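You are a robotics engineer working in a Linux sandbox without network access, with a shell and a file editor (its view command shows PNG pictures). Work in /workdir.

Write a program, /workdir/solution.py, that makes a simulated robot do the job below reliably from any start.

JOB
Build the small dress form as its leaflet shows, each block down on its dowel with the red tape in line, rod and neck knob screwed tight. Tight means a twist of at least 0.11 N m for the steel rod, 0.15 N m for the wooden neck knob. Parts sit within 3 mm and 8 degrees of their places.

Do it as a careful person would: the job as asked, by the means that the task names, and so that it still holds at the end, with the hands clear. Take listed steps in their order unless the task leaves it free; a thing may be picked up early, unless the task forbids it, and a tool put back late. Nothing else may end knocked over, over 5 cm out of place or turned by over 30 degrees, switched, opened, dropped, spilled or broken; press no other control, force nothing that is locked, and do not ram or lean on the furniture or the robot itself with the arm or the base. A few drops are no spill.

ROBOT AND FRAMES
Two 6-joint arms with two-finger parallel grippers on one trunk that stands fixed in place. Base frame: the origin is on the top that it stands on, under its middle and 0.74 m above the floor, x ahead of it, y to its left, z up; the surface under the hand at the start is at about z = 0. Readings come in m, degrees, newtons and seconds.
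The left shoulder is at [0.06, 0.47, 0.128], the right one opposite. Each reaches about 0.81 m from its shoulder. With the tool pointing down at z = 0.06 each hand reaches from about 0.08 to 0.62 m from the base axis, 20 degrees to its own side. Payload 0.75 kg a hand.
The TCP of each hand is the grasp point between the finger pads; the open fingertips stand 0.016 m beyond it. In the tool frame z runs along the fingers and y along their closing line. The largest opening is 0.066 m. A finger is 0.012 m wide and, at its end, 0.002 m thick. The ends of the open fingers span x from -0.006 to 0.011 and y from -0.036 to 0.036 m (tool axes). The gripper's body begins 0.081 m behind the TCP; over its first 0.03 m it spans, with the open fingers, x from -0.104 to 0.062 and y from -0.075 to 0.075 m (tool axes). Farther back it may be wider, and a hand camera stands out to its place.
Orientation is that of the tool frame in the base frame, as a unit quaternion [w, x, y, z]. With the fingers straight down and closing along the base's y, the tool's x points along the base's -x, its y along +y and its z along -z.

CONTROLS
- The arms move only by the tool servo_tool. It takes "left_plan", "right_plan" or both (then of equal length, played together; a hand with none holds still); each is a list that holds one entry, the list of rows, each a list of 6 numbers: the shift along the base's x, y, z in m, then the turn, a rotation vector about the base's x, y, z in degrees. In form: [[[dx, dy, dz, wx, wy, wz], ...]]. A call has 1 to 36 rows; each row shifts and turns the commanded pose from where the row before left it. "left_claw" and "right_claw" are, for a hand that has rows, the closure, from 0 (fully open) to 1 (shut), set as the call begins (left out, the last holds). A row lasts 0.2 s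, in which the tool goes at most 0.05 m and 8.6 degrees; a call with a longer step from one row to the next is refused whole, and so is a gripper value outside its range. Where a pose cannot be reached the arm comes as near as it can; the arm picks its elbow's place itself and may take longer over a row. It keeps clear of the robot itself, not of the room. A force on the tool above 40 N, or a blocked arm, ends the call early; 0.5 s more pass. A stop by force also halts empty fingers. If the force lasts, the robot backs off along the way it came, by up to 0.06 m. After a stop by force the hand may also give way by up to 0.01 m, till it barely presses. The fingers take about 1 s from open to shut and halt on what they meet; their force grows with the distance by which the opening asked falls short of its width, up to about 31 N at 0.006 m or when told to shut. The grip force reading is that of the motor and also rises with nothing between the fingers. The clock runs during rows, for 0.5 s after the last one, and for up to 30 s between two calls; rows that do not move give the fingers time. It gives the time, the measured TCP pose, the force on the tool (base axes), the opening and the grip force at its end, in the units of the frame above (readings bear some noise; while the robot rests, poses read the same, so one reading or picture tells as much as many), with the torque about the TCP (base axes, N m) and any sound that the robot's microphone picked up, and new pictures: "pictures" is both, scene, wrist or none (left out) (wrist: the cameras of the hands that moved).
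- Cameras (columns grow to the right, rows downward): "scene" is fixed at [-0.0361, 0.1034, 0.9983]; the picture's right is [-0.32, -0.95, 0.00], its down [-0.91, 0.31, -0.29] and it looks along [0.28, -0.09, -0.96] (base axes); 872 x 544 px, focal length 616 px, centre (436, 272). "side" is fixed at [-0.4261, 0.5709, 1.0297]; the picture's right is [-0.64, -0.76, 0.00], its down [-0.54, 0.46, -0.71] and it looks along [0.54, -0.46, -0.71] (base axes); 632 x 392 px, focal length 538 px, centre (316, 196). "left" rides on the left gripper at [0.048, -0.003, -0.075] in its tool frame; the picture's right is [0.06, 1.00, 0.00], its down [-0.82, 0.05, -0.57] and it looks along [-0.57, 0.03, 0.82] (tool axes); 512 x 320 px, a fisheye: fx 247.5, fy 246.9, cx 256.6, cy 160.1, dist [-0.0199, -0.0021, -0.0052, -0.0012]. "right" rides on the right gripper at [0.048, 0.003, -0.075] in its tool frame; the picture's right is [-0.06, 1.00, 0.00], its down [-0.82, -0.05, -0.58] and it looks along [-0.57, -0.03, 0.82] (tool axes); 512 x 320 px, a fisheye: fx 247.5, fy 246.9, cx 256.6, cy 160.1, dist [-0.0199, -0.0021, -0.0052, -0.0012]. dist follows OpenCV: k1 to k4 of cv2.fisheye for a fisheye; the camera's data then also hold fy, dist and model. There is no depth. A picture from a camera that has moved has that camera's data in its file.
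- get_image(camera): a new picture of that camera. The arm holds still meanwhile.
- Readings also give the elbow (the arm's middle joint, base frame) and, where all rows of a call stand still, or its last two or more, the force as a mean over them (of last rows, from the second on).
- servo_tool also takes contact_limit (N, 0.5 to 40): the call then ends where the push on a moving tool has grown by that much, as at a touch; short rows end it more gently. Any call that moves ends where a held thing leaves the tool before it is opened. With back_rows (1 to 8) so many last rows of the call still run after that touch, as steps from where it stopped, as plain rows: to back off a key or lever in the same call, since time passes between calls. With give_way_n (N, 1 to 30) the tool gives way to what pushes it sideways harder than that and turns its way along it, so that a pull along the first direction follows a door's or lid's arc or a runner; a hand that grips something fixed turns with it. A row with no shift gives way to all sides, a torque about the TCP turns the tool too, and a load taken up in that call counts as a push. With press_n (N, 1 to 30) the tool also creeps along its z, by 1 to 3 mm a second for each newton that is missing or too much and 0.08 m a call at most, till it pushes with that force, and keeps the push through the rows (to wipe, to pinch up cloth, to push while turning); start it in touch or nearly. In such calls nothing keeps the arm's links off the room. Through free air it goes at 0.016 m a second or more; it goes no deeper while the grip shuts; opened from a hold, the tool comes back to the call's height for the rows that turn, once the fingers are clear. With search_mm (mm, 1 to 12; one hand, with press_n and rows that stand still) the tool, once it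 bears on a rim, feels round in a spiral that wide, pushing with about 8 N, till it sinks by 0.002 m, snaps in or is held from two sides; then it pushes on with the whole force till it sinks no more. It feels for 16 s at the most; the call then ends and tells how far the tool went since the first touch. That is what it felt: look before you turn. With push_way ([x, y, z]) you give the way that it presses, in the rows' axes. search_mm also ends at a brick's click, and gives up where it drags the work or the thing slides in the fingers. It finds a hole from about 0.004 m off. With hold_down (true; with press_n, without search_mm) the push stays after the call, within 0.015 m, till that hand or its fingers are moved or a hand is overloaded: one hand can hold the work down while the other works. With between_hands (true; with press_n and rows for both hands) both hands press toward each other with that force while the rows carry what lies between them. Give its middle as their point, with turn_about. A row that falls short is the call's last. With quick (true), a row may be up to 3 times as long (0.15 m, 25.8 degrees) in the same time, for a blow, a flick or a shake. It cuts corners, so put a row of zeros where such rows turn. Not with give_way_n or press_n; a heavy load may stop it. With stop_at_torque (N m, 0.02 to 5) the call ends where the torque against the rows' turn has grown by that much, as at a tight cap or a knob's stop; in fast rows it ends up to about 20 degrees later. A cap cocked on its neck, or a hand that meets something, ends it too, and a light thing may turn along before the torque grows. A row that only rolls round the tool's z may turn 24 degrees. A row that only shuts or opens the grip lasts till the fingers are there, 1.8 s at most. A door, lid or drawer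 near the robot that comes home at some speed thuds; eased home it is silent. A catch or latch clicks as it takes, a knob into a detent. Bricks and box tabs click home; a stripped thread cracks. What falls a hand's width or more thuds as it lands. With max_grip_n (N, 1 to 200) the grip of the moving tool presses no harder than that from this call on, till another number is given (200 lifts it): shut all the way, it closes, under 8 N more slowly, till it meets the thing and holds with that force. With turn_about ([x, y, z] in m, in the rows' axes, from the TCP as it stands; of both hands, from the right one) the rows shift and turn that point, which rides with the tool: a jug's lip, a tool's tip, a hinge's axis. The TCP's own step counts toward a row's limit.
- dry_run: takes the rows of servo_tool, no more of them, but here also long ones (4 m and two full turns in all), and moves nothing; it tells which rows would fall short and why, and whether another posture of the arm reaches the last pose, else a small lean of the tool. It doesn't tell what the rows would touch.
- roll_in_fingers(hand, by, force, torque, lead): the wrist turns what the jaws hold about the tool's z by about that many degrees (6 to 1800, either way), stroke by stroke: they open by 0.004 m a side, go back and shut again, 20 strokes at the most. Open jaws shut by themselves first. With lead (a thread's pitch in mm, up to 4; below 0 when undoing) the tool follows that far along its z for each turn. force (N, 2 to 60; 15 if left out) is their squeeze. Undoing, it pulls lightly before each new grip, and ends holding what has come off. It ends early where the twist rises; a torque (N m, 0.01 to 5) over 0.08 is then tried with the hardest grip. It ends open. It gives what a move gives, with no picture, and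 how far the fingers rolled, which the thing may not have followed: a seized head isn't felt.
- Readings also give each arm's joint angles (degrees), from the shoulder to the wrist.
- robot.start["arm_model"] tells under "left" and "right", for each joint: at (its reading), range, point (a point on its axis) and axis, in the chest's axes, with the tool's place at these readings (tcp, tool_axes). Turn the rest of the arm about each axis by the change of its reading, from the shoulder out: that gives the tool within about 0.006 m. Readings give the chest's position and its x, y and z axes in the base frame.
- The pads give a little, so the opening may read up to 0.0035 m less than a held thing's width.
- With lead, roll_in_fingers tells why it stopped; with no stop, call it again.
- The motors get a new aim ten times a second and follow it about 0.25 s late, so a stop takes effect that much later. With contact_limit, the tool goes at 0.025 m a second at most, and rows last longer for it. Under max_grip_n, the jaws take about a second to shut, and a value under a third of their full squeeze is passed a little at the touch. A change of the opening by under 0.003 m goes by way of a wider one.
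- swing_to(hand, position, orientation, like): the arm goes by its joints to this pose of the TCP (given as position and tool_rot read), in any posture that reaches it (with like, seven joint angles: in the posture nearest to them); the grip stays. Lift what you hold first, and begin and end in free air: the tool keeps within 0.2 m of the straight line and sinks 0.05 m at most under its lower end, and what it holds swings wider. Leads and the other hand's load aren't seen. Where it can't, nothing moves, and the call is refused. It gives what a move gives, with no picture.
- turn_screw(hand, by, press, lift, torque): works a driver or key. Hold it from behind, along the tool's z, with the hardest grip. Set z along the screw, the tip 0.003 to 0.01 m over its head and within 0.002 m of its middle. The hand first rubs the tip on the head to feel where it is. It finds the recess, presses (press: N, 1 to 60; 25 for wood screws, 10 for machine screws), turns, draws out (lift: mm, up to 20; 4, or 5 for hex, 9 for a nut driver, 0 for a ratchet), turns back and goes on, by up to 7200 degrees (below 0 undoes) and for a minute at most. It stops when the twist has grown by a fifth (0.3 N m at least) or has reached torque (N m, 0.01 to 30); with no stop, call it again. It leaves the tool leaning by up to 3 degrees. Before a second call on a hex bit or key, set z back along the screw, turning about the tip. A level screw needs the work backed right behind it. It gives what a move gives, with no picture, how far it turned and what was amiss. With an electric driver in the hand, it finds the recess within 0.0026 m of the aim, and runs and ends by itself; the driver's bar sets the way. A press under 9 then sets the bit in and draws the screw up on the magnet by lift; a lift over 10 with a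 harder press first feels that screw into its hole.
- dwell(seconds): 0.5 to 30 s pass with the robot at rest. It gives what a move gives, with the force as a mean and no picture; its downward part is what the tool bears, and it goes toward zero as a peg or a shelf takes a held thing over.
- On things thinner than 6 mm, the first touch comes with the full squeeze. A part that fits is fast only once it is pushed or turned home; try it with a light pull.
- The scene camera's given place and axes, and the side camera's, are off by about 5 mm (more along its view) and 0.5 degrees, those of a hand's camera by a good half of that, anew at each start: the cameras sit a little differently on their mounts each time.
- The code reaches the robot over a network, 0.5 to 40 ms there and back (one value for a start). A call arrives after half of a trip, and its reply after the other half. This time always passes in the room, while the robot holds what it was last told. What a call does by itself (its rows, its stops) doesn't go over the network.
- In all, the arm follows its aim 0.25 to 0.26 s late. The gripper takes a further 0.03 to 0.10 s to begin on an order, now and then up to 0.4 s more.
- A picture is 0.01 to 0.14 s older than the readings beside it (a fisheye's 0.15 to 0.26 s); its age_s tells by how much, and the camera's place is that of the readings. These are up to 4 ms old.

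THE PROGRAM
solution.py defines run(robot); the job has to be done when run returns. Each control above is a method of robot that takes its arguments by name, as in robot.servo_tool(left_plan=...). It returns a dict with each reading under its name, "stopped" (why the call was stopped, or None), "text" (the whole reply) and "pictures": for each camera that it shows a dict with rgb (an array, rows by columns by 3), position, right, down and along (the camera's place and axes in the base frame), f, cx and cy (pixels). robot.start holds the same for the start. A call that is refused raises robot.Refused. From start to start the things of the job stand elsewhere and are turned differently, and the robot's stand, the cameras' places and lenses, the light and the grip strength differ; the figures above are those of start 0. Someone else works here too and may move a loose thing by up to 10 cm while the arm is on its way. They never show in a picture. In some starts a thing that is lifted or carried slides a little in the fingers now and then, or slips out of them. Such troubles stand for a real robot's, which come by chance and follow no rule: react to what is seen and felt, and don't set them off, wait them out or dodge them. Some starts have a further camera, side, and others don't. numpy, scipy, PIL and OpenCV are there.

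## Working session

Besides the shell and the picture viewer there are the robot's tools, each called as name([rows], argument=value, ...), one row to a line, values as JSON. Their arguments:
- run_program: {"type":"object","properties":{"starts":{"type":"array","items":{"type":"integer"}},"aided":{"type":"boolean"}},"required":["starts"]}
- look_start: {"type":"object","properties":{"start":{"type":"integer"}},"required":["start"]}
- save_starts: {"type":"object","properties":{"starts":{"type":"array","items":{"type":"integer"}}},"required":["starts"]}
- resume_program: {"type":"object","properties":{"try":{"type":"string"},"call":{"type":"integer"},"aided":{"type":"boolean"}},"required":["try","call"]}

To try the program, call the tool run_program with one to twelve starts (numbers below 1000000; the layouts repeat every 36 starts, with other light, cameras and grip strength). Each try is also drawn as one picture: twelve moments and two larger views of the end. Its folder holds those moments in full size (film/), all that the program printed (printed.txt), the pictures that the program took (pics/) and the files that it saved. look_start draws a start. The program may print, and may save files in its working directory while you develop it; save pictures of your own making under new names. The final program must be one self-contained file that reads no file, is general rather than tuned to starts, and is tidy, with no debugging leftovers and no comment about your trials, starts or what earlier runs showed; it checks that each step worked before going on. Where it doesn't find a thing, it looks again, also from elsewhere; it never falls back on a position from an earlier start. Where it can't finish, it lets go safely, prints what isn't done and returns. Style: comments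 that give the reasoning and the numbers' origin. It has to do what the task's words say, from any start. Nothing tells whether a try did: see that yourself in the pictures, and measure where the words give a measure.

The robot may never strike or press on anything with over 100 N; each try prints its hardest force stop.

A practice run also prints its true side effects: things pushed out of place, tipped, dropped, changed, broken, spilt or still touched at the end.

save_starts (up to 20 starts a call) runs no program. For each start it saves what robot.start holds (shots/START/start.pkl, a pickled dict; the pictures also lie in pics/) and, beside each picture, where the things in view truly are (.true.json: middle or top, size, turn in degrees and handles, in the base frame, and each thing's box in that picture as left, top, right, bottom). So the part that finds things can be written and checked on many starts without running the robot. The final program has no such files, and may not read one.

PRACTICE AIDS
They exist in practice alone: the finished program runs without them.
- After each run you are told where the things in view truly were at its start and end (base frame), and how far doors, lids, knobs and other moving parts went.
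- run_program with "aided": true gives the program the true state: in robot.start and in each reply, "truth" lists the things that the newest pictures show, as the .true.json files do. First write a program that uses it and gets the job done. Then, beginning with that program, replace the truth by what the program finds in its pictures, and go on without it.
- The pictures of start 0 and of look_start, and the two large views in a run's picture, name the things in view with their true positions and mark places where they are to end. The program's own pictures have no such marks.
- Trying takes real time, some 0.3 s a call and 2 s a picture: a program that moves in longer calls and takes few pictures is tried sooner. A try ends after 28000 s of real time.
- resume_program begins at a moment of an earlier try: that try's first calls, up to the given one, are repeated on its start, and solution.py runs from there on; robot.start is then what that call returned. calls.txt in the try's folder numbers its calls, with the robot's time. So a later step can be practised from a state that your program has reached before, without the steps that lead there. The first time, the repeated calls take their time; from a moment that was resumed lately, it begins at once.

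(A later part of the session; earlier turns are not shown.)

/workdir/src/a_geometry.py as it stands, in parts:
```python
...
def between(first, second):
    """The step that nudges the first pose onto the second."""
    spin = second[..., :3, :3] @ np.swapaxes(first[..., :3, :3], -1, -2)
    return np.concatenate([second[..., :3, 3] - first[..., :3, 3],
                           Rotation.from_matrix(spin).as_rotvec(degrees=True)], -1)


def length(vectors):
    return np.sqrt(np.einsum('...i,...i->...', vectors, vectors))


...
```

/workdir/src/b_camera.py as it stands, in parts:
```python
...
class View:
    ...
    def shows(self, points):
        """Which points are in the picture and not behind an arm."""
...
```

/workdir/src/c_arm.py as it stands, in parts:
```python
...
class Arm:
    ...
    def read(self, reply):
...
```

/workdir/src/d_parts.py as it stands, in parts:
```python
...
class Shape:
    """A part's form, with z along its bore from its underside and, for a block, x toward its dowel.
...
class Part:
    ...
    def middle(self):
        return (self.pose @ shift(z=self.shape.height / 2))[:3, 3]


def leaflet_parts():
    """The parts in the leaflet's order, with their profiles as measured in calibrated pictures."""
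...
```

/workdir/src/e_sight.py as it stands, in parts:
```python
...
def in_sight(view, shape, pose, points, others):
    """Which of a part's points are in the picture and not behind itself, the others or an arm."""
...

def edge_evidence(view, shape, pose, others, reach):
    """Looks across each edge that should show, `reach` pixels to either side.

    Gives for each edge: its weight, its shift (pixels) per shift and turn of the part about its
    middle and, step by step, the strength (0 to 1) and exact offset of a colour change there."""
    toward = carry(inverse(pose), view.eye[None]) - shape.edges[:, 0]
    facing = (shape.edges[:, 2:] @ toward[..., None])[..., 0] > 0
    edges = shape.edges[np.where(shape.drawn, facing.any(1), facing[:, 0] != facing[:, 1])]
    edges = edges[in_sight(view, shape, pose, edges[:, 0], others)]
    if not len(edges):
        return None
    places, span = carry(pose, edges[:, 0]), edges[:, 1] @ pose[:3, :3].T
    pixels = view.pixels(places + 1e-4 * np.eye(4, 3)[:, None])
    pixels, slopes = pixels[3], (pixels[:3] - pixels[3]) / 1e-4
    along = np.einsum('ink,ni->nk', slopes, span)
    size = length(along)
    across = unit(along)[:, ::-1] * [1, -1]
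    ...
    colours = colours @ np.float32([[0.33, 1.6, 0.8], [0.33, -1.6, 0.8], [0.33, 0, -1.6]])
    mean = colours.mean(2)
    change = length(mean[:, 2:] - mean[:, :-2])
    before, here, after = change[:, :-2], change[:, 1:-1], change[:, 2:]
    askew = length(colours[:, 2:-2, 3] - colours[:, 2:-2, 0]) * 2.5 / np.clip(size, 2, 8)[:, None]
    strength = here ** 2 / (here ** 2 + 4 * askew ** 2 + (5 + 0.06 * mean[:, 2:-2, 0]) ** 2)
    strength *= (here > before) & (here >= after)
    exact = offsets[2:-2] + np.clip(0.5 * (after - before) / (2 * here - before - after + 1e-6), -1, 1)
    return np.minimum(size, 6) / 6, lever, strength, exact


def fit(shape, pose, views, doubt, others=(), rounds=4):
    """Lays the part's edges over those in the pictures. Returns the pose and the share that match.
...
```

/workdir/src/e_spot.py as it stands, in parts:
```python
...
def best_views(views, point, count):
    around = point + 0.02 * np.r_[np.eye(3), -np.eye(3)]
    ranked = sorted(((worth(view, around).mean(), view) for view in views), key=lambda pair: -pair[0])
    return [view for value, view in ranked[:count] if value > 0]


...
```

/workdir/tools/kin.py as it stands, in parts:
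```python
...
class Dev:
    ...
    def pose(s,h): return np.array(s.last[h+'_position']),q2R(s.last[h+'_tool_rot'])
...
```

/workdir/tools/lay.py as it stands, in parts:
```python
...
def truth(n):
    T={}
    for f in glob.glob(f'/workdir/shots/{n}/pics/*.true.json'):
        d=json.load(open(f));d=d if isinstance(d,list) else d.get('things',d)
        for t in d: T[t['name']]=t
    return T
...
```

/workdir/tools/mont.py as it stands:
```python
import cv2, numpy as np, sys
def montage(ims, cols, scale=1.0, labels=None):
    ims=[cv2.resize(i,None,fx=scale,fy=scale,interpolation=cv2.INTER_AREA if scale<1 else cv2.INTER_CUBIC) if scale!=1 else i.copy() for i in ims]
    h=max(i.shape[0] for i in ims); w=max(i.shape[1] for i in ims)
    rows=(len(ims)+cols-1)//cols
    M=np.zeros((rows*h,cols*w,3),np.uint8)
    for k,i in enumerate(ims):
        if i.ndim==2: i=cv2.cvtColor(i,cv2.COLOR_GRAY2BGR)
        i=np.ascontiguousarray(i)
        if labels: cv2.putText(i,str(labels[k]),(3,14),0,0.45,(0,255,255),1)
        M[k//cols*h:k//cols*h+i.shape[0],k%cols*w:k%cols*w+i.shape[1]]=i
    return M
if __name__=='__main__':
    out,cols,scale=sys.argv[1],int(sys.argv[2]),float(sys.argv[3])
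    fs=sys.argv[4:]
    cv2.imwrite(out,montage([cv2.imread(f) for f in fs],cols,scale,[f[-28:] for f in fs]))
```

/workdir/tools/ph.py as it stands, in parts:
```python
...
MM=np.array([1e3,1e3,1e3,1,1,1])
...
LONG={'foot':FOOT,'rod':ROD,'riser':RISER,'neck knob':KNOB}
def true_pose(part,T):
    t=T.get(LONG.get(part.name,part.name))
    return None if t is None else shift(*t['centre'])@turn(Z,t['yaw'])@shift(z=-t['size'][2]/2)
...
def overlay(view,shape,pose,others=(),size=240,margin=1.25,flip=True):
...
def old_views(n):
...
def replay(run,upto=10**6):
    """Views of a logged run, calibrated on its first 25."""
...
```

```bash
cd /workdir && cat tools/dev.py tools/ph.py tools/t_det.py tools/lay.py solution.py
```

```text
"""Dev wrapper: watchdog + a log of every call."""
import os,sys,pickle,threading,time,cv2
def watchdog(sec):
    def die():
        print('WATCHDOG');sys.stdout.flush();os._exit(1)
    t=threading.Timer(sec,die);t.daemon=True;t.start()
def notes(r): return [l for l in r['text'].split('\n') if not l.startswith(('t:','left_','right_','chest','left joints','right joints','truth','taken'))]
def pack(r):
    r={k:v for k,v in r.items() if k not in('scene','side','left','right')}
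    if r.get('pictures'): r['pictures']={c:{**p,'rgb':cv2.imencode('.png',p['rgb'],[cv2.IMWRITE_PNG_COMPRESSION,1])[1]} for c,p in r['pictures'].items()}
    return r
def unpack(r):
    r=dict(r)
    if r.get('pictures'): r['pictures']={c:{**p,'rgb':cv2.imdecode(p['rgb'],1)} for c,p in r['pictures'].items()}
    return r
def load(run):
    out=[]
    with open(run+'/calls.pkl','rb') as f:
        for _ in range(100000):
            try: out.append(pickle.load(f))
            except Exception: break
    return out
class Logged:
    def __init__(s,robot,limit):
        watchdog(limit); s.real=sys.stdout; sys.stdout=open('out.txt','w',buffering=1)
        s.robot=robot;s.start=robot.start;s.Refused=robot.Refused;s.f=open('calls.pkl','wb');s.n=0;s.last=robot.start
        pickle.dump(('start',{},pack(robot.start)),s.f)
    def __getattr__(s,name):
        def call(**k):
            r=getattr(s.robot,name)(**k);s.n+=1;s.last=r
            pickle.dump((name,k,pack(r)),s.f);s.f.flush()
            if r['stopped'] or notes(r): print(f'   [{s.n}] {name}:',r['stopped'],notes(r))
            return r
        return call
    def true(s,name):
        for t in s.last.get('truth',[]):
            if t['name']==name: return t
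import sys,pickle,glob; sys.path.insert(0,'/workdir/tools')
from dev import *
for f in sorted(glob.glob('/workdir/src/*.py')): exec(compile(open(f).read(),f,'exec'))
from mont import montage
np.set_printoptions(suppress=True,linewidth=200,precision=1)
MM=np.array([1e3,1e3,1e3,1,1,1])
FOOT,ROD,RISER,KNOB,NECK='dress form foot','steel rod','turned wooden riser','wooden neck knob','neck piece'
LONG={'foot':FOOT,'rod':ROD,'riser':RISER,'neck knob':KNOB}
def true_pose(part,T):
    t=T.get(LONG.get(part.name,part.name))
    return None if t is None else shift(*t['centre'])@turn(Z,t['yaw'])@shift(z=-t['size'][2]/2)
def screens(arms,cam):
    b=np.vstack([a.balls(laden=False) for a in arms])
    if cam.arm: b=b[length(b[:,:3]-(cam.arm.tool@cam.mount)[:3,3])>b[:,3]+.012]
    return b
def overlay(view,shape,pose,others=(),size=240,margin=1.25,flip=True):
    toward = carry(inverse(pose), view.eye[None]) - shape.edges[:, 0]
    facing = (shape.edges[:, 2:] @ toward[..., None])[..., 0] > 0
    e = shape.edges[np.where(shape.drawn, facing.any(1), facing[:, 0] != facing[:, 1])]
    ok=in_sight(view, shape, pose, e[:, 0], others)
    p=view.pixels(carry(pose,e[:,0]));q=np.clip(p,0,view.camera.size);c=(q.max(0)+q.min(0))/2;r=max((q.max(0)-q.min(0)).max()/2*margin,10);s=size/2/r*(-1 if flip and view.camera.arm else 1)
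    M=np.array([[s,0,size/2-s*c[0]],[0,s,size/2-s*c[1]]])
    im=cv2.warpAffine(np.uint8(255*(view.rgb[...,::-1]/255)**.75),M,(size,size),flags=cv2.INTER_CUBIC)
    for x in (p[ok]-c)*s+size/2: cv2.circle(im,tuple(np.int32(x*16).tolist()),10,(255,0,255),-1,cv2.LINE_AA,4)
    return im
def old_views(n):
    s0=pickle.load(open(f'/workdir/shots/{n}/start.pkl','rb'))
    class RB: start=s0
    A={h:Arm(RB,h) for h in('left','right')};cams={h:a.camera for h,a in A.items()};cams['scene']=Camera('scene',s0['pictures']['scene'])
    off,mounts,P,jit=pickle.load(open(f'/workdir/runs/006_start{n}/cal.pkl','rb'))
    for h in A: A[h].offsets=off[h]
    for c in cams: cams[c].mount_error=between(cams[c].given_mount,mounts[c])
    L=pickle.load(open(f'/workdir/runs/006_start{n}/log.pkl','rb'))[:73]
    if n==0: L+=[d for d in pickle.load(open('/workdir/runs/005_start0/log.pkl','rb')) if d['cam'] in A]
    V=[]
    for d,j in zip(L,jit):
        for a in A.values(): a.read(d)
        c=cams[d['cam']];v=View(c,d['pictures'][d['cam']]['rgb'],screens(A.values(),c));v.jitter=j;v.place();v.truth={t['name']:t for t in d.get('truth',[])};V.append(v)
    return A,V
def replay(run,upto=10**6):
    """Views of a logged run, calibrated on its first 25."""
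    run=glob.glob('/workdir/runs/'+run)[0];C=load(run)
    class RB: start=unpack(C[0][2])
    B=Bench(RB);cams={a.hand:a.camera for a in B.arms};cams['scene']=B.scene;V=[];T={}
    for n,(name,k,r) in enumerate(C[:upto]):
        T={**T,**{t['name']:t for t in r.get('truth',[])}}
        if 'left_position' in r:
            for a in B.arms: a.read(r)
        if name=='get_image' and k['camera'] in cams:
            c=cams[k['camera']];v=View(c,unpack(r)['pictures'][c.name]['rgb'],screens(B.arms,c));v.n=n;v.truth=T;v.state={a.hand:(a.motors,a.opening) for a in B.arms};V.append(v)
    un=[a.offsets for a in B.arms]+[c.mount_error for c in cams.values()]+[v.jitter for v in V[:25]]
    if os.path.exists(run+'/cal2.pkl'):
        val,B.points=pickle.load(open(run+'/cal2.pkl','rb'))
        for u,x in zip(un,val): u[:]=x
    else: B.points=calibrate(V[:25]);pickle.dump((un,B.points),open(run+'/cal2.pkl','wb'))
    for v in V:
        v.place();v.corners=None
        for a in B.arms: a.motors,a.opening=v.state[a.hand]
        v.screens=screens(B.arms,v.camera)
    return B,V
from ph import *
np.set_printoptions(precision=1)
for n in map(int,sys.argv[1:]):
    B,V=replay(f'015_start{n}');T=V[-1].truth;t0=time.time()
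    P=B.points;P=P[(P[:,2]>.02)&(P[:,2]<.26)&(P[:,0]>.25)];e=P[:,0]-.58*P[:,2];on=abs(e-e[(abs(e-e[:,None])<.01).sum(1).argmax()])<.012
    lx=np.median(e[on]);lf=T['dress form leaflet']['centre']
    area=(TABLE_GRID[...,0]<lx+.0)&(length(TABLE_GRID)>.06)&(np.hypot(TABLE_GRID[...,0]-.06,abs(TABLE_GRID[...,1])-.47)>.115)
    pl=top_view(V,.012);bo=find_boards(pl,area)
    foot,rod=B.parts[:2];r=[]
    for p,w,z in((foot,.03,0),(rod,.008,.012)):
        c=peaks(blurred(area*np.exp(-length((pl-MATERIALS[p.shape.material])/SCATTER)**2),w),.05,1)[0]
        p.pose,s=fit(p.shape,shift(*TABLE_GRID[c][:2],z),V,[.006,.006,.002,.3,.3,0]);r+=[round(s,2),between(true_pose(p,T),p.pose)[:3]*1e3]
    off=between(true_pose(foot,T),foot.pose)[:3]
    print('==',n,'leaf',np.array([lx-lf[0]+.1,P[on,1].min()-lf[1],P[on,1].max()-lf[1]])*1e3,'boards',*[(inverse(b.into)[:2,3]-T[k]['centre'][:2]-off[:2])*1e3 for b,k in zip(bo,('block board','stem board'))],*r)
    area&=(length(TABLE_GRID-foot.pose[:3,3])>.07)&(length((TABLE_GRID-rod.pose[:3,3])[...,:2])>.022)
    bores,blobs=leads(V,area,bo);loose=B.parts[2:];res=[];t1=time.time()
    for b in bores:
        g=[(p,shift(*b)@turn(Z,y)@shift(z=-p.shape.height)) for p in loose if -.012<b[2]-p.shape.height<.024 for y in(range(0,360,60) if p.shape.is_block else [0])]
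        res+=[x+('bore',) for x in contest(g,best_views(V,b,9),[],.003)]
    t2=time.time()
    for b in blobs:
        g=[(p,shift(*b)@shift(z=p.shape.height/2 if t!=90 else p.shape.radius)@turn(Z,y)@turn(Y,t)@shift(z=-p.shape.height/2)) for p in loose if not p.shape.is_block for y,t in[(0,0),(0,180)]+[(y,90) for y in range(0,360,60)]]
        res+=[x+('blob',) for x in contest(g,best_views(V,b,9),[],.004)]
    print(len(bores),len(blobs),'t',np.diff([t0,t1,t2,time.time()]))
    for p in loose:
        t=T[LONG.get(p.name,p.name)];R=sorted([x for x in res if x[1] is p],key=lambda x:-x[0]);o=[]
        for s,_,q,k in R[:3]:
            d=((q@shift(z=t['size'][2]/2))[:3,3]-t['centre']-off)*1e3
            o.append(f"{s:.2f} c{likeness(p.shape,q,V,[]):.2f} {k} d{length(d):.0f} y{wrapped(yaw_of(q)-t['yaw'])*p.shape.is_block:.0f} t{lean_of(q):.0f}")
        print('  ',p.name[:8].ljust(8),t['tilt'],' | '.join(o))
import sys; sys.path.insert(0,'/workdir/tools')
import numpy as np,json,glob
def truth(n):
    T={}
    for f in glob.glob(f'/workdir/shots/{n}/pics/*.true.json'):
        d=json.load(open(f));d=d if isinstance(d,list) else d.get('things',d)
        for t in d: T[t['name']]=t
    return T
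if __name__=='__main__':
  from ph import *
  g=np.stack(np.meshgrid(np.arange(.05,.45,.005),np.arange(-.3,.3,.005),[.005],indexing='ij'),-1).reshape(-1,3)
  for n in range(36):
    T=truth(n);S=lambda t:Solid(shift(*t['centre'][:2])@turn(Z,t['yaw']),t['size'][:2]+[1])
    R=np.array([.06,-.47]);L=-R*[-1,1]
    free=np.min([S(T[b]).distance(g) for b in('stem board','block board')]+[length(g[:,:2])-.055,T['dress form leaflet']['centre'][0]-.1-g[:,0]],0)-.064
    f=np.array(T[FOOT]['centre'][:2])
    from scipy.ndimage import label
    lab=label((free>.012).reshape(80,-1))[0].ravel();ok=np.where(lab>0)[0];k=lab[ok[np.argmin(length(g[ok,:2]-f))]];ok=(lab==k)&(length(g[:,:2])>.19)
    d=length(g[ok,:2]-R);b=g[ok][d.argmin()]
    dr=lambda nm,s=R:round(float(np.linalg.norm(T[nm]['centre'][:2]-s)),2) if nm in T else None
    print(n,'foot',f.round(2).tolist(),T[FOOT]['tilt'],dr(FOOT),dr(FOOT,L),'best',b[:2].round(2).tolist(),d.min().round(2),'rod',dr(ROD),'knob',dr(KNOB),'neck',dr(NECK),'riser',dr(RISER),'blocksL',[dr(k,L) for k in T if k.endswith(' block')],'leaf',round(T['dress form leaflet']['centre'][0]-.1,2))
import os; os.environ['OMP_NUM_THREADS']=os.environ['OPENBLAS_NUM_THREADS']='1'
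import sys; sys.path.insert(0,'/workdir/tools')
from ph import *
def run(robot):
    rb=Logged(robot,900);B=Bench(rb);t=time.time();B.first_tour();print(time.time()-t)
```

View /workdir/start0/pics/000_scene.png

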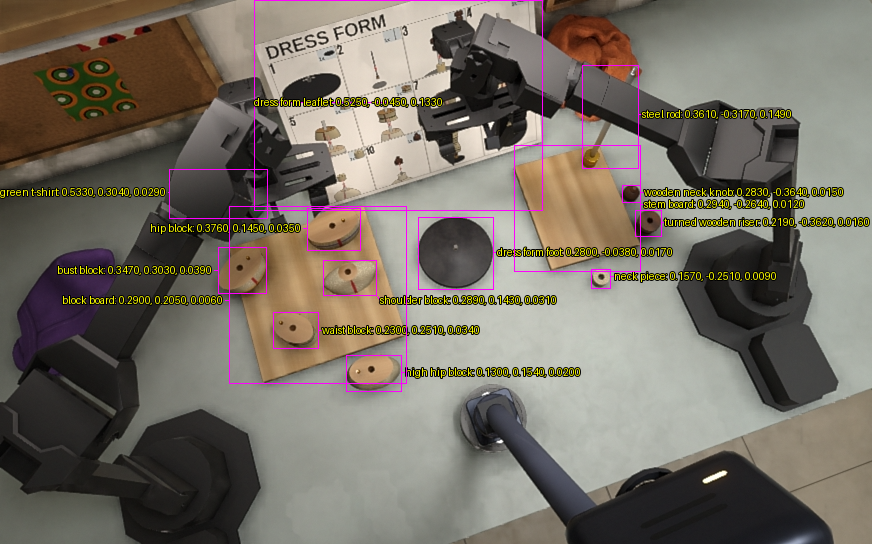

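View /workdir/start0/pics/000_side.png

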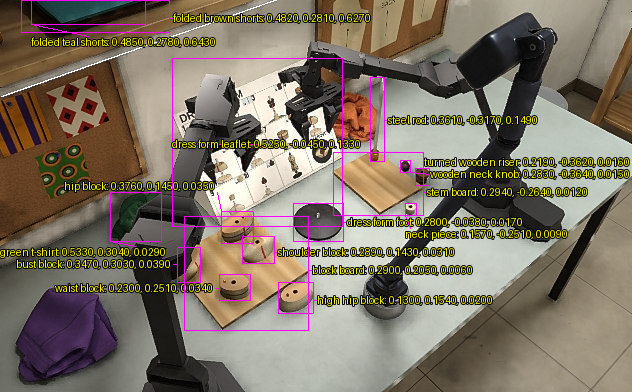

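```bash
cd /workdir && python tools/lay.py | cut -c1-200; python - <<'E'
import sys; sys.path.insert(0,'tools')
from lay import truth
for k,t in truth(0).items(): print(k,{a:b for a,b in t.items() if a not in('name','box')})
E
```

```text
0 foot [0.28, -0.04] 0 0.48 0.55 best [0.06, -0.3] 0.17 rod 0.34 knob 0.25 neck 0.24 riser 0.19 blocksL [0.45, 0.32, 0.28, 0.33, 0.4] leaf 0.43
1 foot [0.26, 0.02] 0 0.53 0.5 best [0.06, -0.3] 0.17 rod 0.36 knob 0.28 neck 0.43 riser 0.33 blocksL [0.42, 0.22, 0.26, 0.32, 0.36] leaf 0.43
2 foot [0.14, 0.08] 0 0.56 0.39 best [0.19, -0.0] 0.48 rod 0.36 knob 0.42 neck 0.35 riser 0.62 blocksL [0.35, 0.16, 0.18, 0.28, 0.26] leaf 0.38
3 foot [0.25, 0.0] 0 0.51 0.5 best [0.18, -0.05] 0.43 rod 0.32 knob 0.29 neck 0.19 riser 0.37 blocksL [0.39, 0.22, 0.2, 0.3, 0.31] leaf 0.38
4 foot [0.24, 0.08] 0 0.58 0.43 best [0.19, -0.0] 0.48 rod 0.39 knob 0.23 neck 0.41 riser 0.32 blocksL [0.39, 0.18, 0.24, 0.29, 0.34] leaf 0.43
5 foot [0.2, -0.02] 0 0.47 0.51 best [0.18, -0.05] 0.43 rod 0.29 knob 0.3 neck 0.25 riser 0.28 blocksL [0.35, 0.2, 0.22, 0.26, 0.31] leaf 0.32
6 foot [0.14, -0.03] 0 0.45 0.51 best [0.18, -0.05] 0.44 rod 0.29 knob 0.38 neck 0.31 riser 0.18 blocksL [0.33, 0.17, 0.3, 0.26, 0.39] leaf 0.33
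7 foot [0.28, -0.07] 0 0.46 0.58 best [0.06, -0.3] 0.17 rod 0.3 knob 0.16 neck 0.29 riser 0.18 blocksL [0.42, 0.22, 0.32, 0.33, 0.37] leaf 0.38
8 foot [0.19, -0.08] 0 0.42 0.56 best [0.06, -0.3] 0.17 rod 0.29 knob 0.23 neck 0.21 riser 0.37 blocksL [0.41, 0.17, 0.25, 0.31, 0.4] leaf 0.38
9 foot [0.17, -0.14] 0 0.35 0.62 best [0.06, -0.3] 0.17 rod 0.28 knob 0.41 neck 0.25 riser 0.22 blocksL [0.49, 0.36, 0.6, 0.38, 0.36] leaf 0.38
10 foot [0.25, -0.0] 0 0.5 0.51 best [0.18, -0.05] 0.43 rod 0.32 knob 0.25 neck 0.41 riser 0.18 blocksL [0.38, 0.26, 0.21, 0.3, 0.37] leaf 0.38
11 foot [0.17, -0.01] 0 0.47 0.49 best [0.18, -0.05] 0.43 rod 0.32 knob 0.28 neck 0.34 riser 0.51 blocksL [0.38, 0.3, 0.46, 0.28, 0.24] leaf 0.38
12 foot [0.25, -0.03] 0 0.48 0.54 best [0.19, -0.04] 0.45 rod 0.34 knob 0.22 neck 0.33 riser 0.62 blocksL [0.38, 0.19, 0.24, 0.3, 0.31] leaf 0.38
13 foot [0.21, -0.13] 0 0.37 0.61 best [0.06, -0.3] 0.17 rod 0.3 knob 0.38 neck 0.27 riser 0.3 blocksL [0.42, 0.32, 0.41, 0.63, 0.48] leaf 0.44
14 foot [0.29, -0.07] 0 0.46 0.59 best [0.06, -0.3] 0.17 rod 0.34 knob 0.16 neck 0.27 riser 0.29 blocksL [0.44, 0.28, 0.34, 0.38, 0.26] leaf 0.43
15 foot [0.21, -0.08] 0 0.42 0.57 best [0.06, -0.3] 0.17 rod 0.32 knob 0.56 neck 0.15 riser 0.21 blocksL [0.49, 0.29, 0.65, 0.4, 0.43] leaf 0.43
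16 foot [0.28, 0.04] 0 0.55 0.49 best [0.06, -0.3] 0.17 rod 0.42 knob 0.39 neck 0.49 riser 0.41 blocksL [0.43, 0.23, 0.54, 0.37, 0.37] leaf 0.47
dress form foot {'centre': [0.28, -0.038, 0.017], 'size': [0.128, 0.128, 0.034], 'yaw': 119.0, 'tilt': 0, 'foot_top_z': [0.0, 0.034]}
turned wooden riser {'centre': [0.219, -0.362, 0.016], 'size': [0.038, 0.038, 0.032], 'yaw': 57.0, 'tilt': 0, 'foot_top_z': [0.0, 0.032]}
hip block {'centre': [0.376, 0.145, 0.035], 'size': [0.092, 0.056, 0.046], 'yaw': -84.0, 'tilt': 0, 'foot_top_z': [0.012, 0.058]}
high hip block {'centre': [0.13, 0.154, 0.02], 'size': [0.089, 0.054, 0.04], 'yaw': 83.0, 'tilt': 0, 'foot_top_z': [0.0, 0.04]}
waist block {'centre': [0.23, 0.251, 0.034], 'size': [0.069, 0.046, 0.043], 'yaw': 48.0, 'tilt': 0, 'foot_top_z': [0.012, 0.055]}
bust block {'centre': [0.347, 0.303, 0.039], 'size': [0.083, 0.055, 0.053], 'yaw': -58.0, 'tilt': 0, 'foot_top_z': [0.012, 0.065]}
shoulder block {'centre': [0.289, 0.143, 0.031], 'size': [0.092, 0.051, 0.038], 'yaw': -87.0, 'tilt': 0, 'foot_top_z': [0.012, 0.05]}
neck piece {'centre': [0.157, -0.251, 0.009], 'size': [0.027, 0.027, 0.018], 'yaw': 31.0, 'tilt': 0, 'foot_top_z': [0.0, 0.018]}
steel rod {'centre': [0.361, -0.317, 0.149], 'size': [0.026, 0.026, 0.274], 'yaw': 87.0, 'tilt': 0, 'foot_top_z': [0.012, 0.286]}
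wooden neck knob {'centre': [0.283, -0.364, 0.015], 'size': [0.028, 0.028, 0.029], 'yaw': -55.0, 'tilt': 0, 'foot_top_z': [0.0, 0.029]}
dress form leaflet {'centre': [0.525, -0.045, 0.133], 'size': [0.42, 0.193, 0.265], 'yaw': -90.0, 'tilt': 0, 'foot_top_z': [0.0, 0.265]}
block board {'centre': [0.29, 0.205, 0.006], 'size': [0.24, 0.24, 0.012], 'yaw': -90.0, 'tilt': 0, 'foot_top_z': [0.0, 0.012]}
stem board {'centre': [0.294, -0.264, 0.012], 'size': [0.16, 0.2, 0.024], 'yaw': -93.0, 'tilt': 0, 'foot_top_z': [0.0, 0.024]}
green t-shirt {'centre': [0.533, 0.304, 0.029], 'corners': [[0.435, 0.311, 0.036], [0.538, 0.206, 0.006], [0.639, 0.277, 0.002], [0.568, 0.4, 0.002]], 'top_z': 0.091, 'own_corners': [[0.553, 0.352, 0.002], [0.547, 0.286, 0.001], [0.553, 0.218, 0.001], [0.495, 0.369, 0.001]], 'lies_open': 0.2, 'neck': [0.518, 0.249, 0.022]}
folded brown shorts {'centre': [0.482, 0.281, 0.627], 'size': [0.223, 0.2, 0.015], 'yaw': -91.0, 'tilt': 0, 'foot_top_z': [0.617, 0.636]}
folded teal shorts {'centre': [0.485, 0.278, 0.643], 'size': [0.223, 0.2, 0.015], 'yaw': -89.0, 'tilt': 0, 'foot_top_z': [0.635, 0.65]}Traceback (most recent call last):
  File "/workdir/tools/lay.py", line 15, in <module>
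    free=np.min([S(T[b]).distance(g) for b in('stem board','block board')]+[length(g[:,:2])-.055,T['dress form leaflet']['centre'][0]-.1-g[:,0]],0)-.064
                   ~^^^
KeyError: 'block board'
```

```bash
cd /workdir && cat tools/t_fit.py tools/mont.py && cat > tools/t_close.py <<'E'
from ph import *
A,V=old_views(0)
T={}
for v in V[73:]: T.update(v.truth)
P=leaflet_parts()
for p in P: p.pose=true_pose(p,T)
ims=[]
for p in P[2:]:
    o=[q for q in P if q is not p]
    W=sorted([v for v in V[73:] if v.shows(p.middle[None])[0]],key=lambda v:length(v.eye-p.middle))[:10]
    p.pose,s=fit(p.shape,p.pose,W,[.004]*3+[4,4,4*p.shape.is_block],o,6)
    print(p.name,round(s,2),[int(length(v.eye-p.middle)*1e3) for v in W],between(true_pose(p,T),p.pose)*MM)
    ims.append(np.vstack([overlay(v,p.shape,p.pose,o,size=230,margin=1.1) for v in W[:4]]))
cv2.imwrite('v/a.png',np.hstack(ims))
E
python tools/t_close.py
```

```text
from ph import *
from lay import truth
A,V=old_views(0);T=truth(0);P=leaflet_parts()
for p in P: p.pose=true_pose(p,T)
ims=[]
for p in P:
    oth=[o for o in P if o is not p];out=[]
    for nm,vs in(('L',V[:36]),('R',V[36:72]),('closeR',V[73:85]),('closeL',V[85:])):
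        t=time.time();q,s=fit(p.shape,p.pose,vs,[.003]*3+[.01,.01,5*p.shape.is_block],oth);out+=[nm+vs[0].camera.name[0],(between(p.pose,q)*MM)[[0,1,2,5]],round(s,2)]
        if nm=='R': qq=q
    print(p.name[:8],len(p.shape.edges),*out)
    vs=sorted(V[36:72],key=lambda v:length(v.pixels(p.middle)-v.camera.centre))[:2]
    ims+=[overlay(v,p.shape,qq,oth) for v in vs]
cv2.imwrite('/workdir/v/a.png',montage(ims,6))
import cv2, numpy as np, sys
def montage(ims, cols, scale=1.0, labels=None):
    ims=[cv2.resize(i,None,fx=scale,fy=scale,interpolation=cv2.INTER_AREA if scale<1 else cv2.INTER_CUBIC) if scale!=1 else i.copy() for i in ims]
    h=max(i.shape[0] for i in ims); w=max(i.shape[1] for i in ims)
    rows=(len(ims)+cols-1)//cols
    M=np.zeros((rows*h,cols*w,3),np.uint8)
    for k,i in enumerate(ims):
        if i.ndim==2: i=cv2.cvtColor(i,cv2.COLOR_GRAY2BGR)
        i=np.ascontiguousarray(i)
        if labels: cv2.putText(i,str(labels[k]),(3,14),0,0.45,(0,255,255),1)
        M[k//cols*h:k//cols*h+i.shape[0],k%cols*w:k%cols*w+i.shape[1]]=i
    return M
if __name__=='__main__':
    out,cols,scale=sys.argv[1],int(sys.argv[2]),float(sys.argv[3])
    fs=sys.argv[4:]
    cv2.imwrite(out,montage([cv2.imread(f) for f in fs],cols,scale,[f[-28:] for f in fs]))
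riser 0.63 [107, 130, 140, 170, 638] [-1.   3.6 -0.8  0.9  0.7  0. ]
hip block 0.38 [144, 169, 205, 241, 276, 359, 367, 372, 599, 648] [-2.8  3.2  0.4 -0.1  0.6 -0.8]
high hip block 0.7 [156, 168, 219, 490, 644] [ 0.   3.  -0.1  0.2  1.4  0.1]
waist block 0.51 [157, 166, 179, 188, 200, 200, 594, 698] [-1.2  3.1 -0.   0.7  0.7  0.8]
bust block 0.46 [157, 167, 211, 220, 225, 439, 443, 454, 676, 726] [-1.2  4.4  0.8  0.2  1.9  0.5]
shoulder block 0.53 [152, 164, 169, 223, 234, 245, 272, 284, 286, 506] [-0.9  3.5  0.4  0.1  1.6 -0.2]
neck piece 0.77 [121, 137, 183, 520] [-0.8  4.6 -0.5  0.5  0.4  0. ]
neck knob 0.54 [134, 165, 180, 656] [-0.7  3.1  0.7 -0.1 -2.9  0. ]
```

View /workdir/v/a.png

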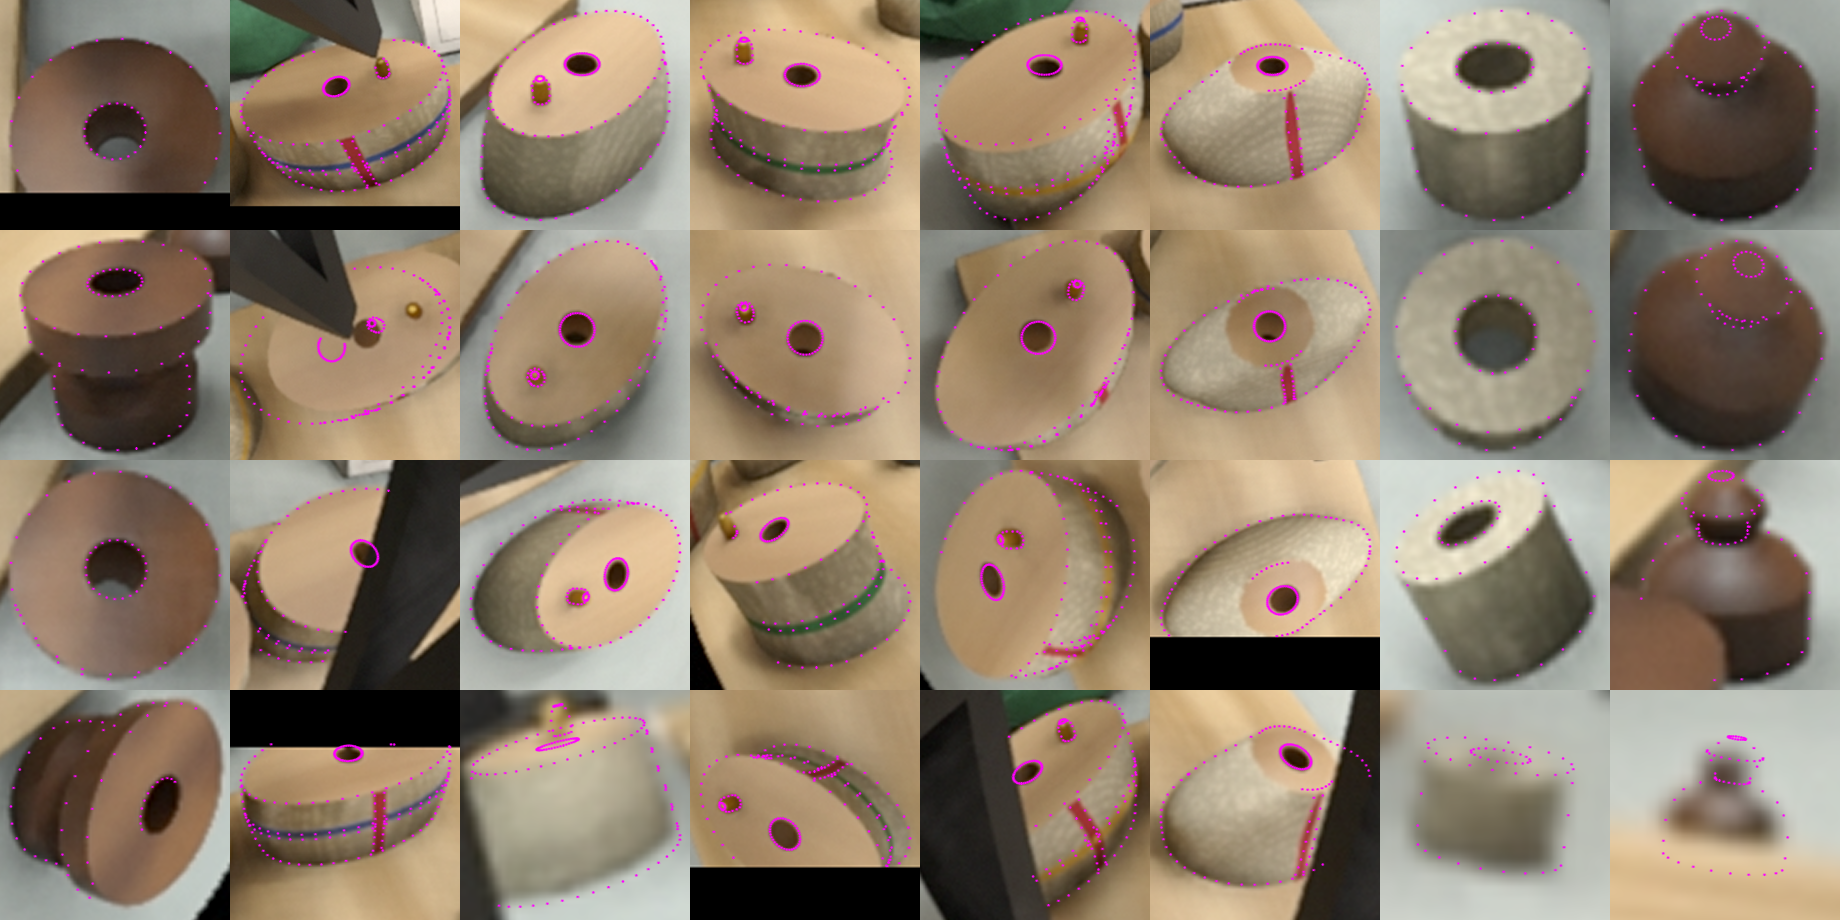

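```bash
cd /workdir && cat > tools/t_shape.py <<'E'
import os; os.environ['OMP_NUM_THREADS']=os.environ['OPENBLAS_NUM_THREADS']='1'
from ph import *
import ph,inspect
src=open('/workdir/src/e_sight.py').read()
src=src.replace("edges = shape.edges[np.where(shape.drawn, facing.any(1), facing[:, 0] != facing[:, 1])]\n    edges = edges[in_sight(view, shape, pose, edges[:, 0], others)]",
"idx=np.where(np.where(shape.drawn, facing.any(1), facing[:, 0] != facing[:, 1]))[0];idx=idx[in_sight(view, shape, pose, shape.edges[idx, 0], others)];edges=shape.edges[idx]").replace("lever, strength, exact\n","lever, strength, exact,idx,push@pose[:3,:3]\n")
G=dict(vars(ph));exec(src,G);ev=G['edge_evidence']
sets=[]
A,V=old_views(0);T={}
for v in V[73:]: T.update(v.truth)
sets.append((V[73:],T,3.))
for n in(4,5,6,8,26,28,29,35):
    B,V=replay(f'015_start{n}')
    for h in('left','right'): sets.append(([v for v in V if v.camera.name==h],V[-1].truth,1.))
F={'riser':([(0,15),(8,15),(12,10),(20,10),(24,19),(32,19)],'walnut',{}),
'hip block':([(0,43,26,0),(10,45,27,0),(20,46,28,0),(30,45.5,27.5,0),(38,44.5,27,0)],'linen',dict(band=('blue',20),dowel=True)),
'high hip block':([(0,44.5,27,0),(11,42,26,0),(22,38,24,0),(32,34.5,23,0)],'linen',dict(dowel=True)),
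'waist block':([(0,34.5,23,0),(9,32,21.5,0),(17,31,21,0),(26,32,21,0),(35,34.5,23,0)],'linen',dict(band=('green',16),dowel=True)),
'bust block':([(0,34.5,23,0),(11,37,25,-1),(22,40,27.5,-2),(34,41,27,-1),(45,41.5,24.5,0)],'linen',dict(band=('yellow',24),dowel=True)),
'shoulder block':([(0,41.5,24.5,0),(8,44,23,0),(16,46,21,0),(24,42,19,0),(32,28,16,0),(38,15,14,0)],'linen',{}),
'neck piece':([(0,13.5),(18,13)],'linen',{}),
'neck knob':([(0,14),(10,14),(15,11),(19,4),(21,4),(25,6.5),(29,2)],'walnut',{})}
for name in sys.argv[1:]:
    prof,mat,kw=F[name];prof=np.array(prof,float)+.013;prof[0,0]=0;blk=prof.shape[1]==4
    free=[(i,j) for i in range(len(prof)) for j in range(prof.shape[1]) if j>0 or(not blk and 0<i<len(prof)-1)]
    x0=np.r_[[prof[k] for k in free],kw['band'][1]+.1 if 'band' in kw else 0,20,5.5,2,1.5];x=x0.copy()
    def mk(x):
        p=prof.copy()
        for k,v in zip(free,x): p[k]=v
        ph.DOWEL_X,ph.BORE,ph.TAPE_HALF,ph.BAND_HALF=x[-4:]/1e3;k=dict(kw)
        if 'band' in k: k['band']=(k['band'][0],x[-5])
        return Shape(p,mat,**k),p
    cases=[]
    for V,T,w in sets:
        P=leaflet_parts()
        for p in P: p.pose=true_pose(p,T)
        P=[p for p in P if p.pose is not None];p=[p for p in P if p.name==name]
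        if not p or T[LONG.get(name,name)]['tilt']>1: continue
        p=p[0];W=[v for v in best_views(V,p.middle,8) if length(v.eye-p.middle)<(.25 if w>1 else .5) and length(np.subtract(v.truth.get(LONG.get(name,name),T[LONG.get(name,name)])['centre'],T[LONG.get(name,name)]['centre']))<.0015]
        if len(W)>2: cases.append([p.pose,W,[q for q in P if q is not p],w])
    dbt=np.array([.004]*3+[.3,.3,4*blk+1e-3])
    for it in range(5):
        S,_=mk(x);D=[]
        for k in range(len(x)):
            S2,_=mk(x+np.eye(len(x))[k]*1e-3);D.append((S2.edges[:,0]-S.edges[:,0])/1e-3 if S2.edges.shape==S.edges.shape else 0*S.edges[:,0])
        D=np.array(D);H=np.eye(len(x))/1.0**2;g=(x0-x)/1.0**2;sc=[]
        for c in cases:
            c[0],s=fit(S,c[0],c[1],dbt*[1,1,1,.01,.01,1],c[2],3);sc.append(s)
            if s<.35: continue
            for v in c[1]:
                q,_=fit(S,c[0],[v],[.0004]*3+[.01]*3,c[2],1)
                e=ev(v,S,q,c[2],5)
                if e is None: continue
                wt,lev,st,ex,idx,push=e;m=st*np.exp(-.5*(ex/(2.5 if it<2 and c[3]>1 else 1.2))**2);b=m.argmax(1);r=np.arange(len(b))
                J=np.c_[np.einsum('kni,ni->nk',D[:,idx],push),lev[:,:3]*1e-3];ww=wt*m[r,b]*c[3]/.7**2
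                h=J.T*ww@J+np.diag([0]*len(x)+[1/.5**2]*3);gg=J.T*ww@ex[r,b];K=h[:-3,-3:]@np.linalg.inv(h[-3:,-3:])
                H+=h[:-3,:-3]-K@h[-3:,:-3];g+=gg[:-3]-K@gg[-3:]
        x=x+1.3*np.linalg.solve(H,g)
        if it in(0,4): print(name,len(cases),'close',round(sc[0],2),'mean',np.mean(sc).round(2))
    print([tuple(r) for r in mk(x)[1].round(1).tolist()],x[-5:]);mk(x0)
E
(timeout 500 python tools/t_shape.py riser 'hip block' 'high hip block' 'neck knob' > v/s1.txt 2>&1 &) ; timeout 500 python tools/t_shape.py 'waist block' 'bust block' 'shoulder block' 'neck piece'; sleep 3; cat v/s1.txt
```

```text
waist block 9 close 0.5 mean 0.56
waist block 9 close 0.62 mean 0.58
[(0.0, 34.5, 22.4, 0.4), (9.0, 31.8, 21.0, -0.5), (17.0, 30.9, 20.4, 0.3), (26.0, 31.8, 21.4, -0.2), (35.0, 33.4, 22.6, -0.6)] [14.8 19.8  5.2  2.1  2.2]
bust block 8 close 0.44 mean 0.53
bust block 8 close 0.56 mean 0.56
[(0.0, 33.2, 23.0, -0.6), (11.0, 35.3, 24.8, -0.8), (22.0, 39.3, 29.7, -1.8), (34.0, 40.0, 29.5, -1.6), (45.0, 41.7, 25.5, -1.0)] [26.4 20.   5.2  2.3  2.3]
shoulder block 4 close 0.48 mean 0.55
shoulder block 4 close 0.62 mean 0.65
[(0.0, 41.4, 25.3, -1.3), (8.0, 44.3, 22.7, 0.3), (16.0, 46.2, 20.7, 0.7), (24.0, 42.2, 18.6, 0.6), (32.0, 30.7, 16.4, 0.5), (38.0, 15.3, 14.7, 0.1)] [ 0.  20.   5.2  2.4  1.5]
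neck piece 8 close 0.67 mean 0.71
neck piece 8 close 0.81 mean 0.74
[(0.0, 13.6), (18.0, 13.6)] [ 0.  20.   5.4  2.   1.5]
riser 7 close 0.65 mean 0.71
riser 7 close 0.68 mean 0.69
[(0.0, 16.2), (9.4, 16.2), (11.7, 9.6), (20.0, 9.8), (22.6, 18.7), (32.0, 19.1)] [ 0.  20.   5.5  2.   1.5]
hip block 6 close 0.57 mean 0.54
hip block 6 close 0.67 mean 0.57
[(0.0, 43.4, 26.1, 0.1), (10.0, 44.2, 28.0, 1.5), (20.0, 47.3, 28.4, 1.1), (30.0, 45.9, 27.1, 0.2), (38.0, 44.5, 27.3, 1.1)] [20.2 20.1  5.2  2.6  0. ]
high hip block 7 close 0.71 mean 0.64
high hip block 7 close 0.77 mean 0.67
[(0.0, 44.2, 27.0, 1.0), (11.0, 42.3, 25.8, 0.6), (22.0, 38.2, 24.2, 0.3), (32.0, 34.7, 22.6, 0.2)] [ 0.  20.   5.1  3.3  1.5]
neck knob 6 close 0.57 mean 0.61
neck knob 6 close 0.68 mean 0.63
[(0.0, 13.9), (12.5, 14.0), (15.5, 12.1), (19.3, 4.1), (20.8, 5.0), (25.0, 6.6), (29.0, 3.3)] [ 0.  20.   5.5  2.   1.5]
```

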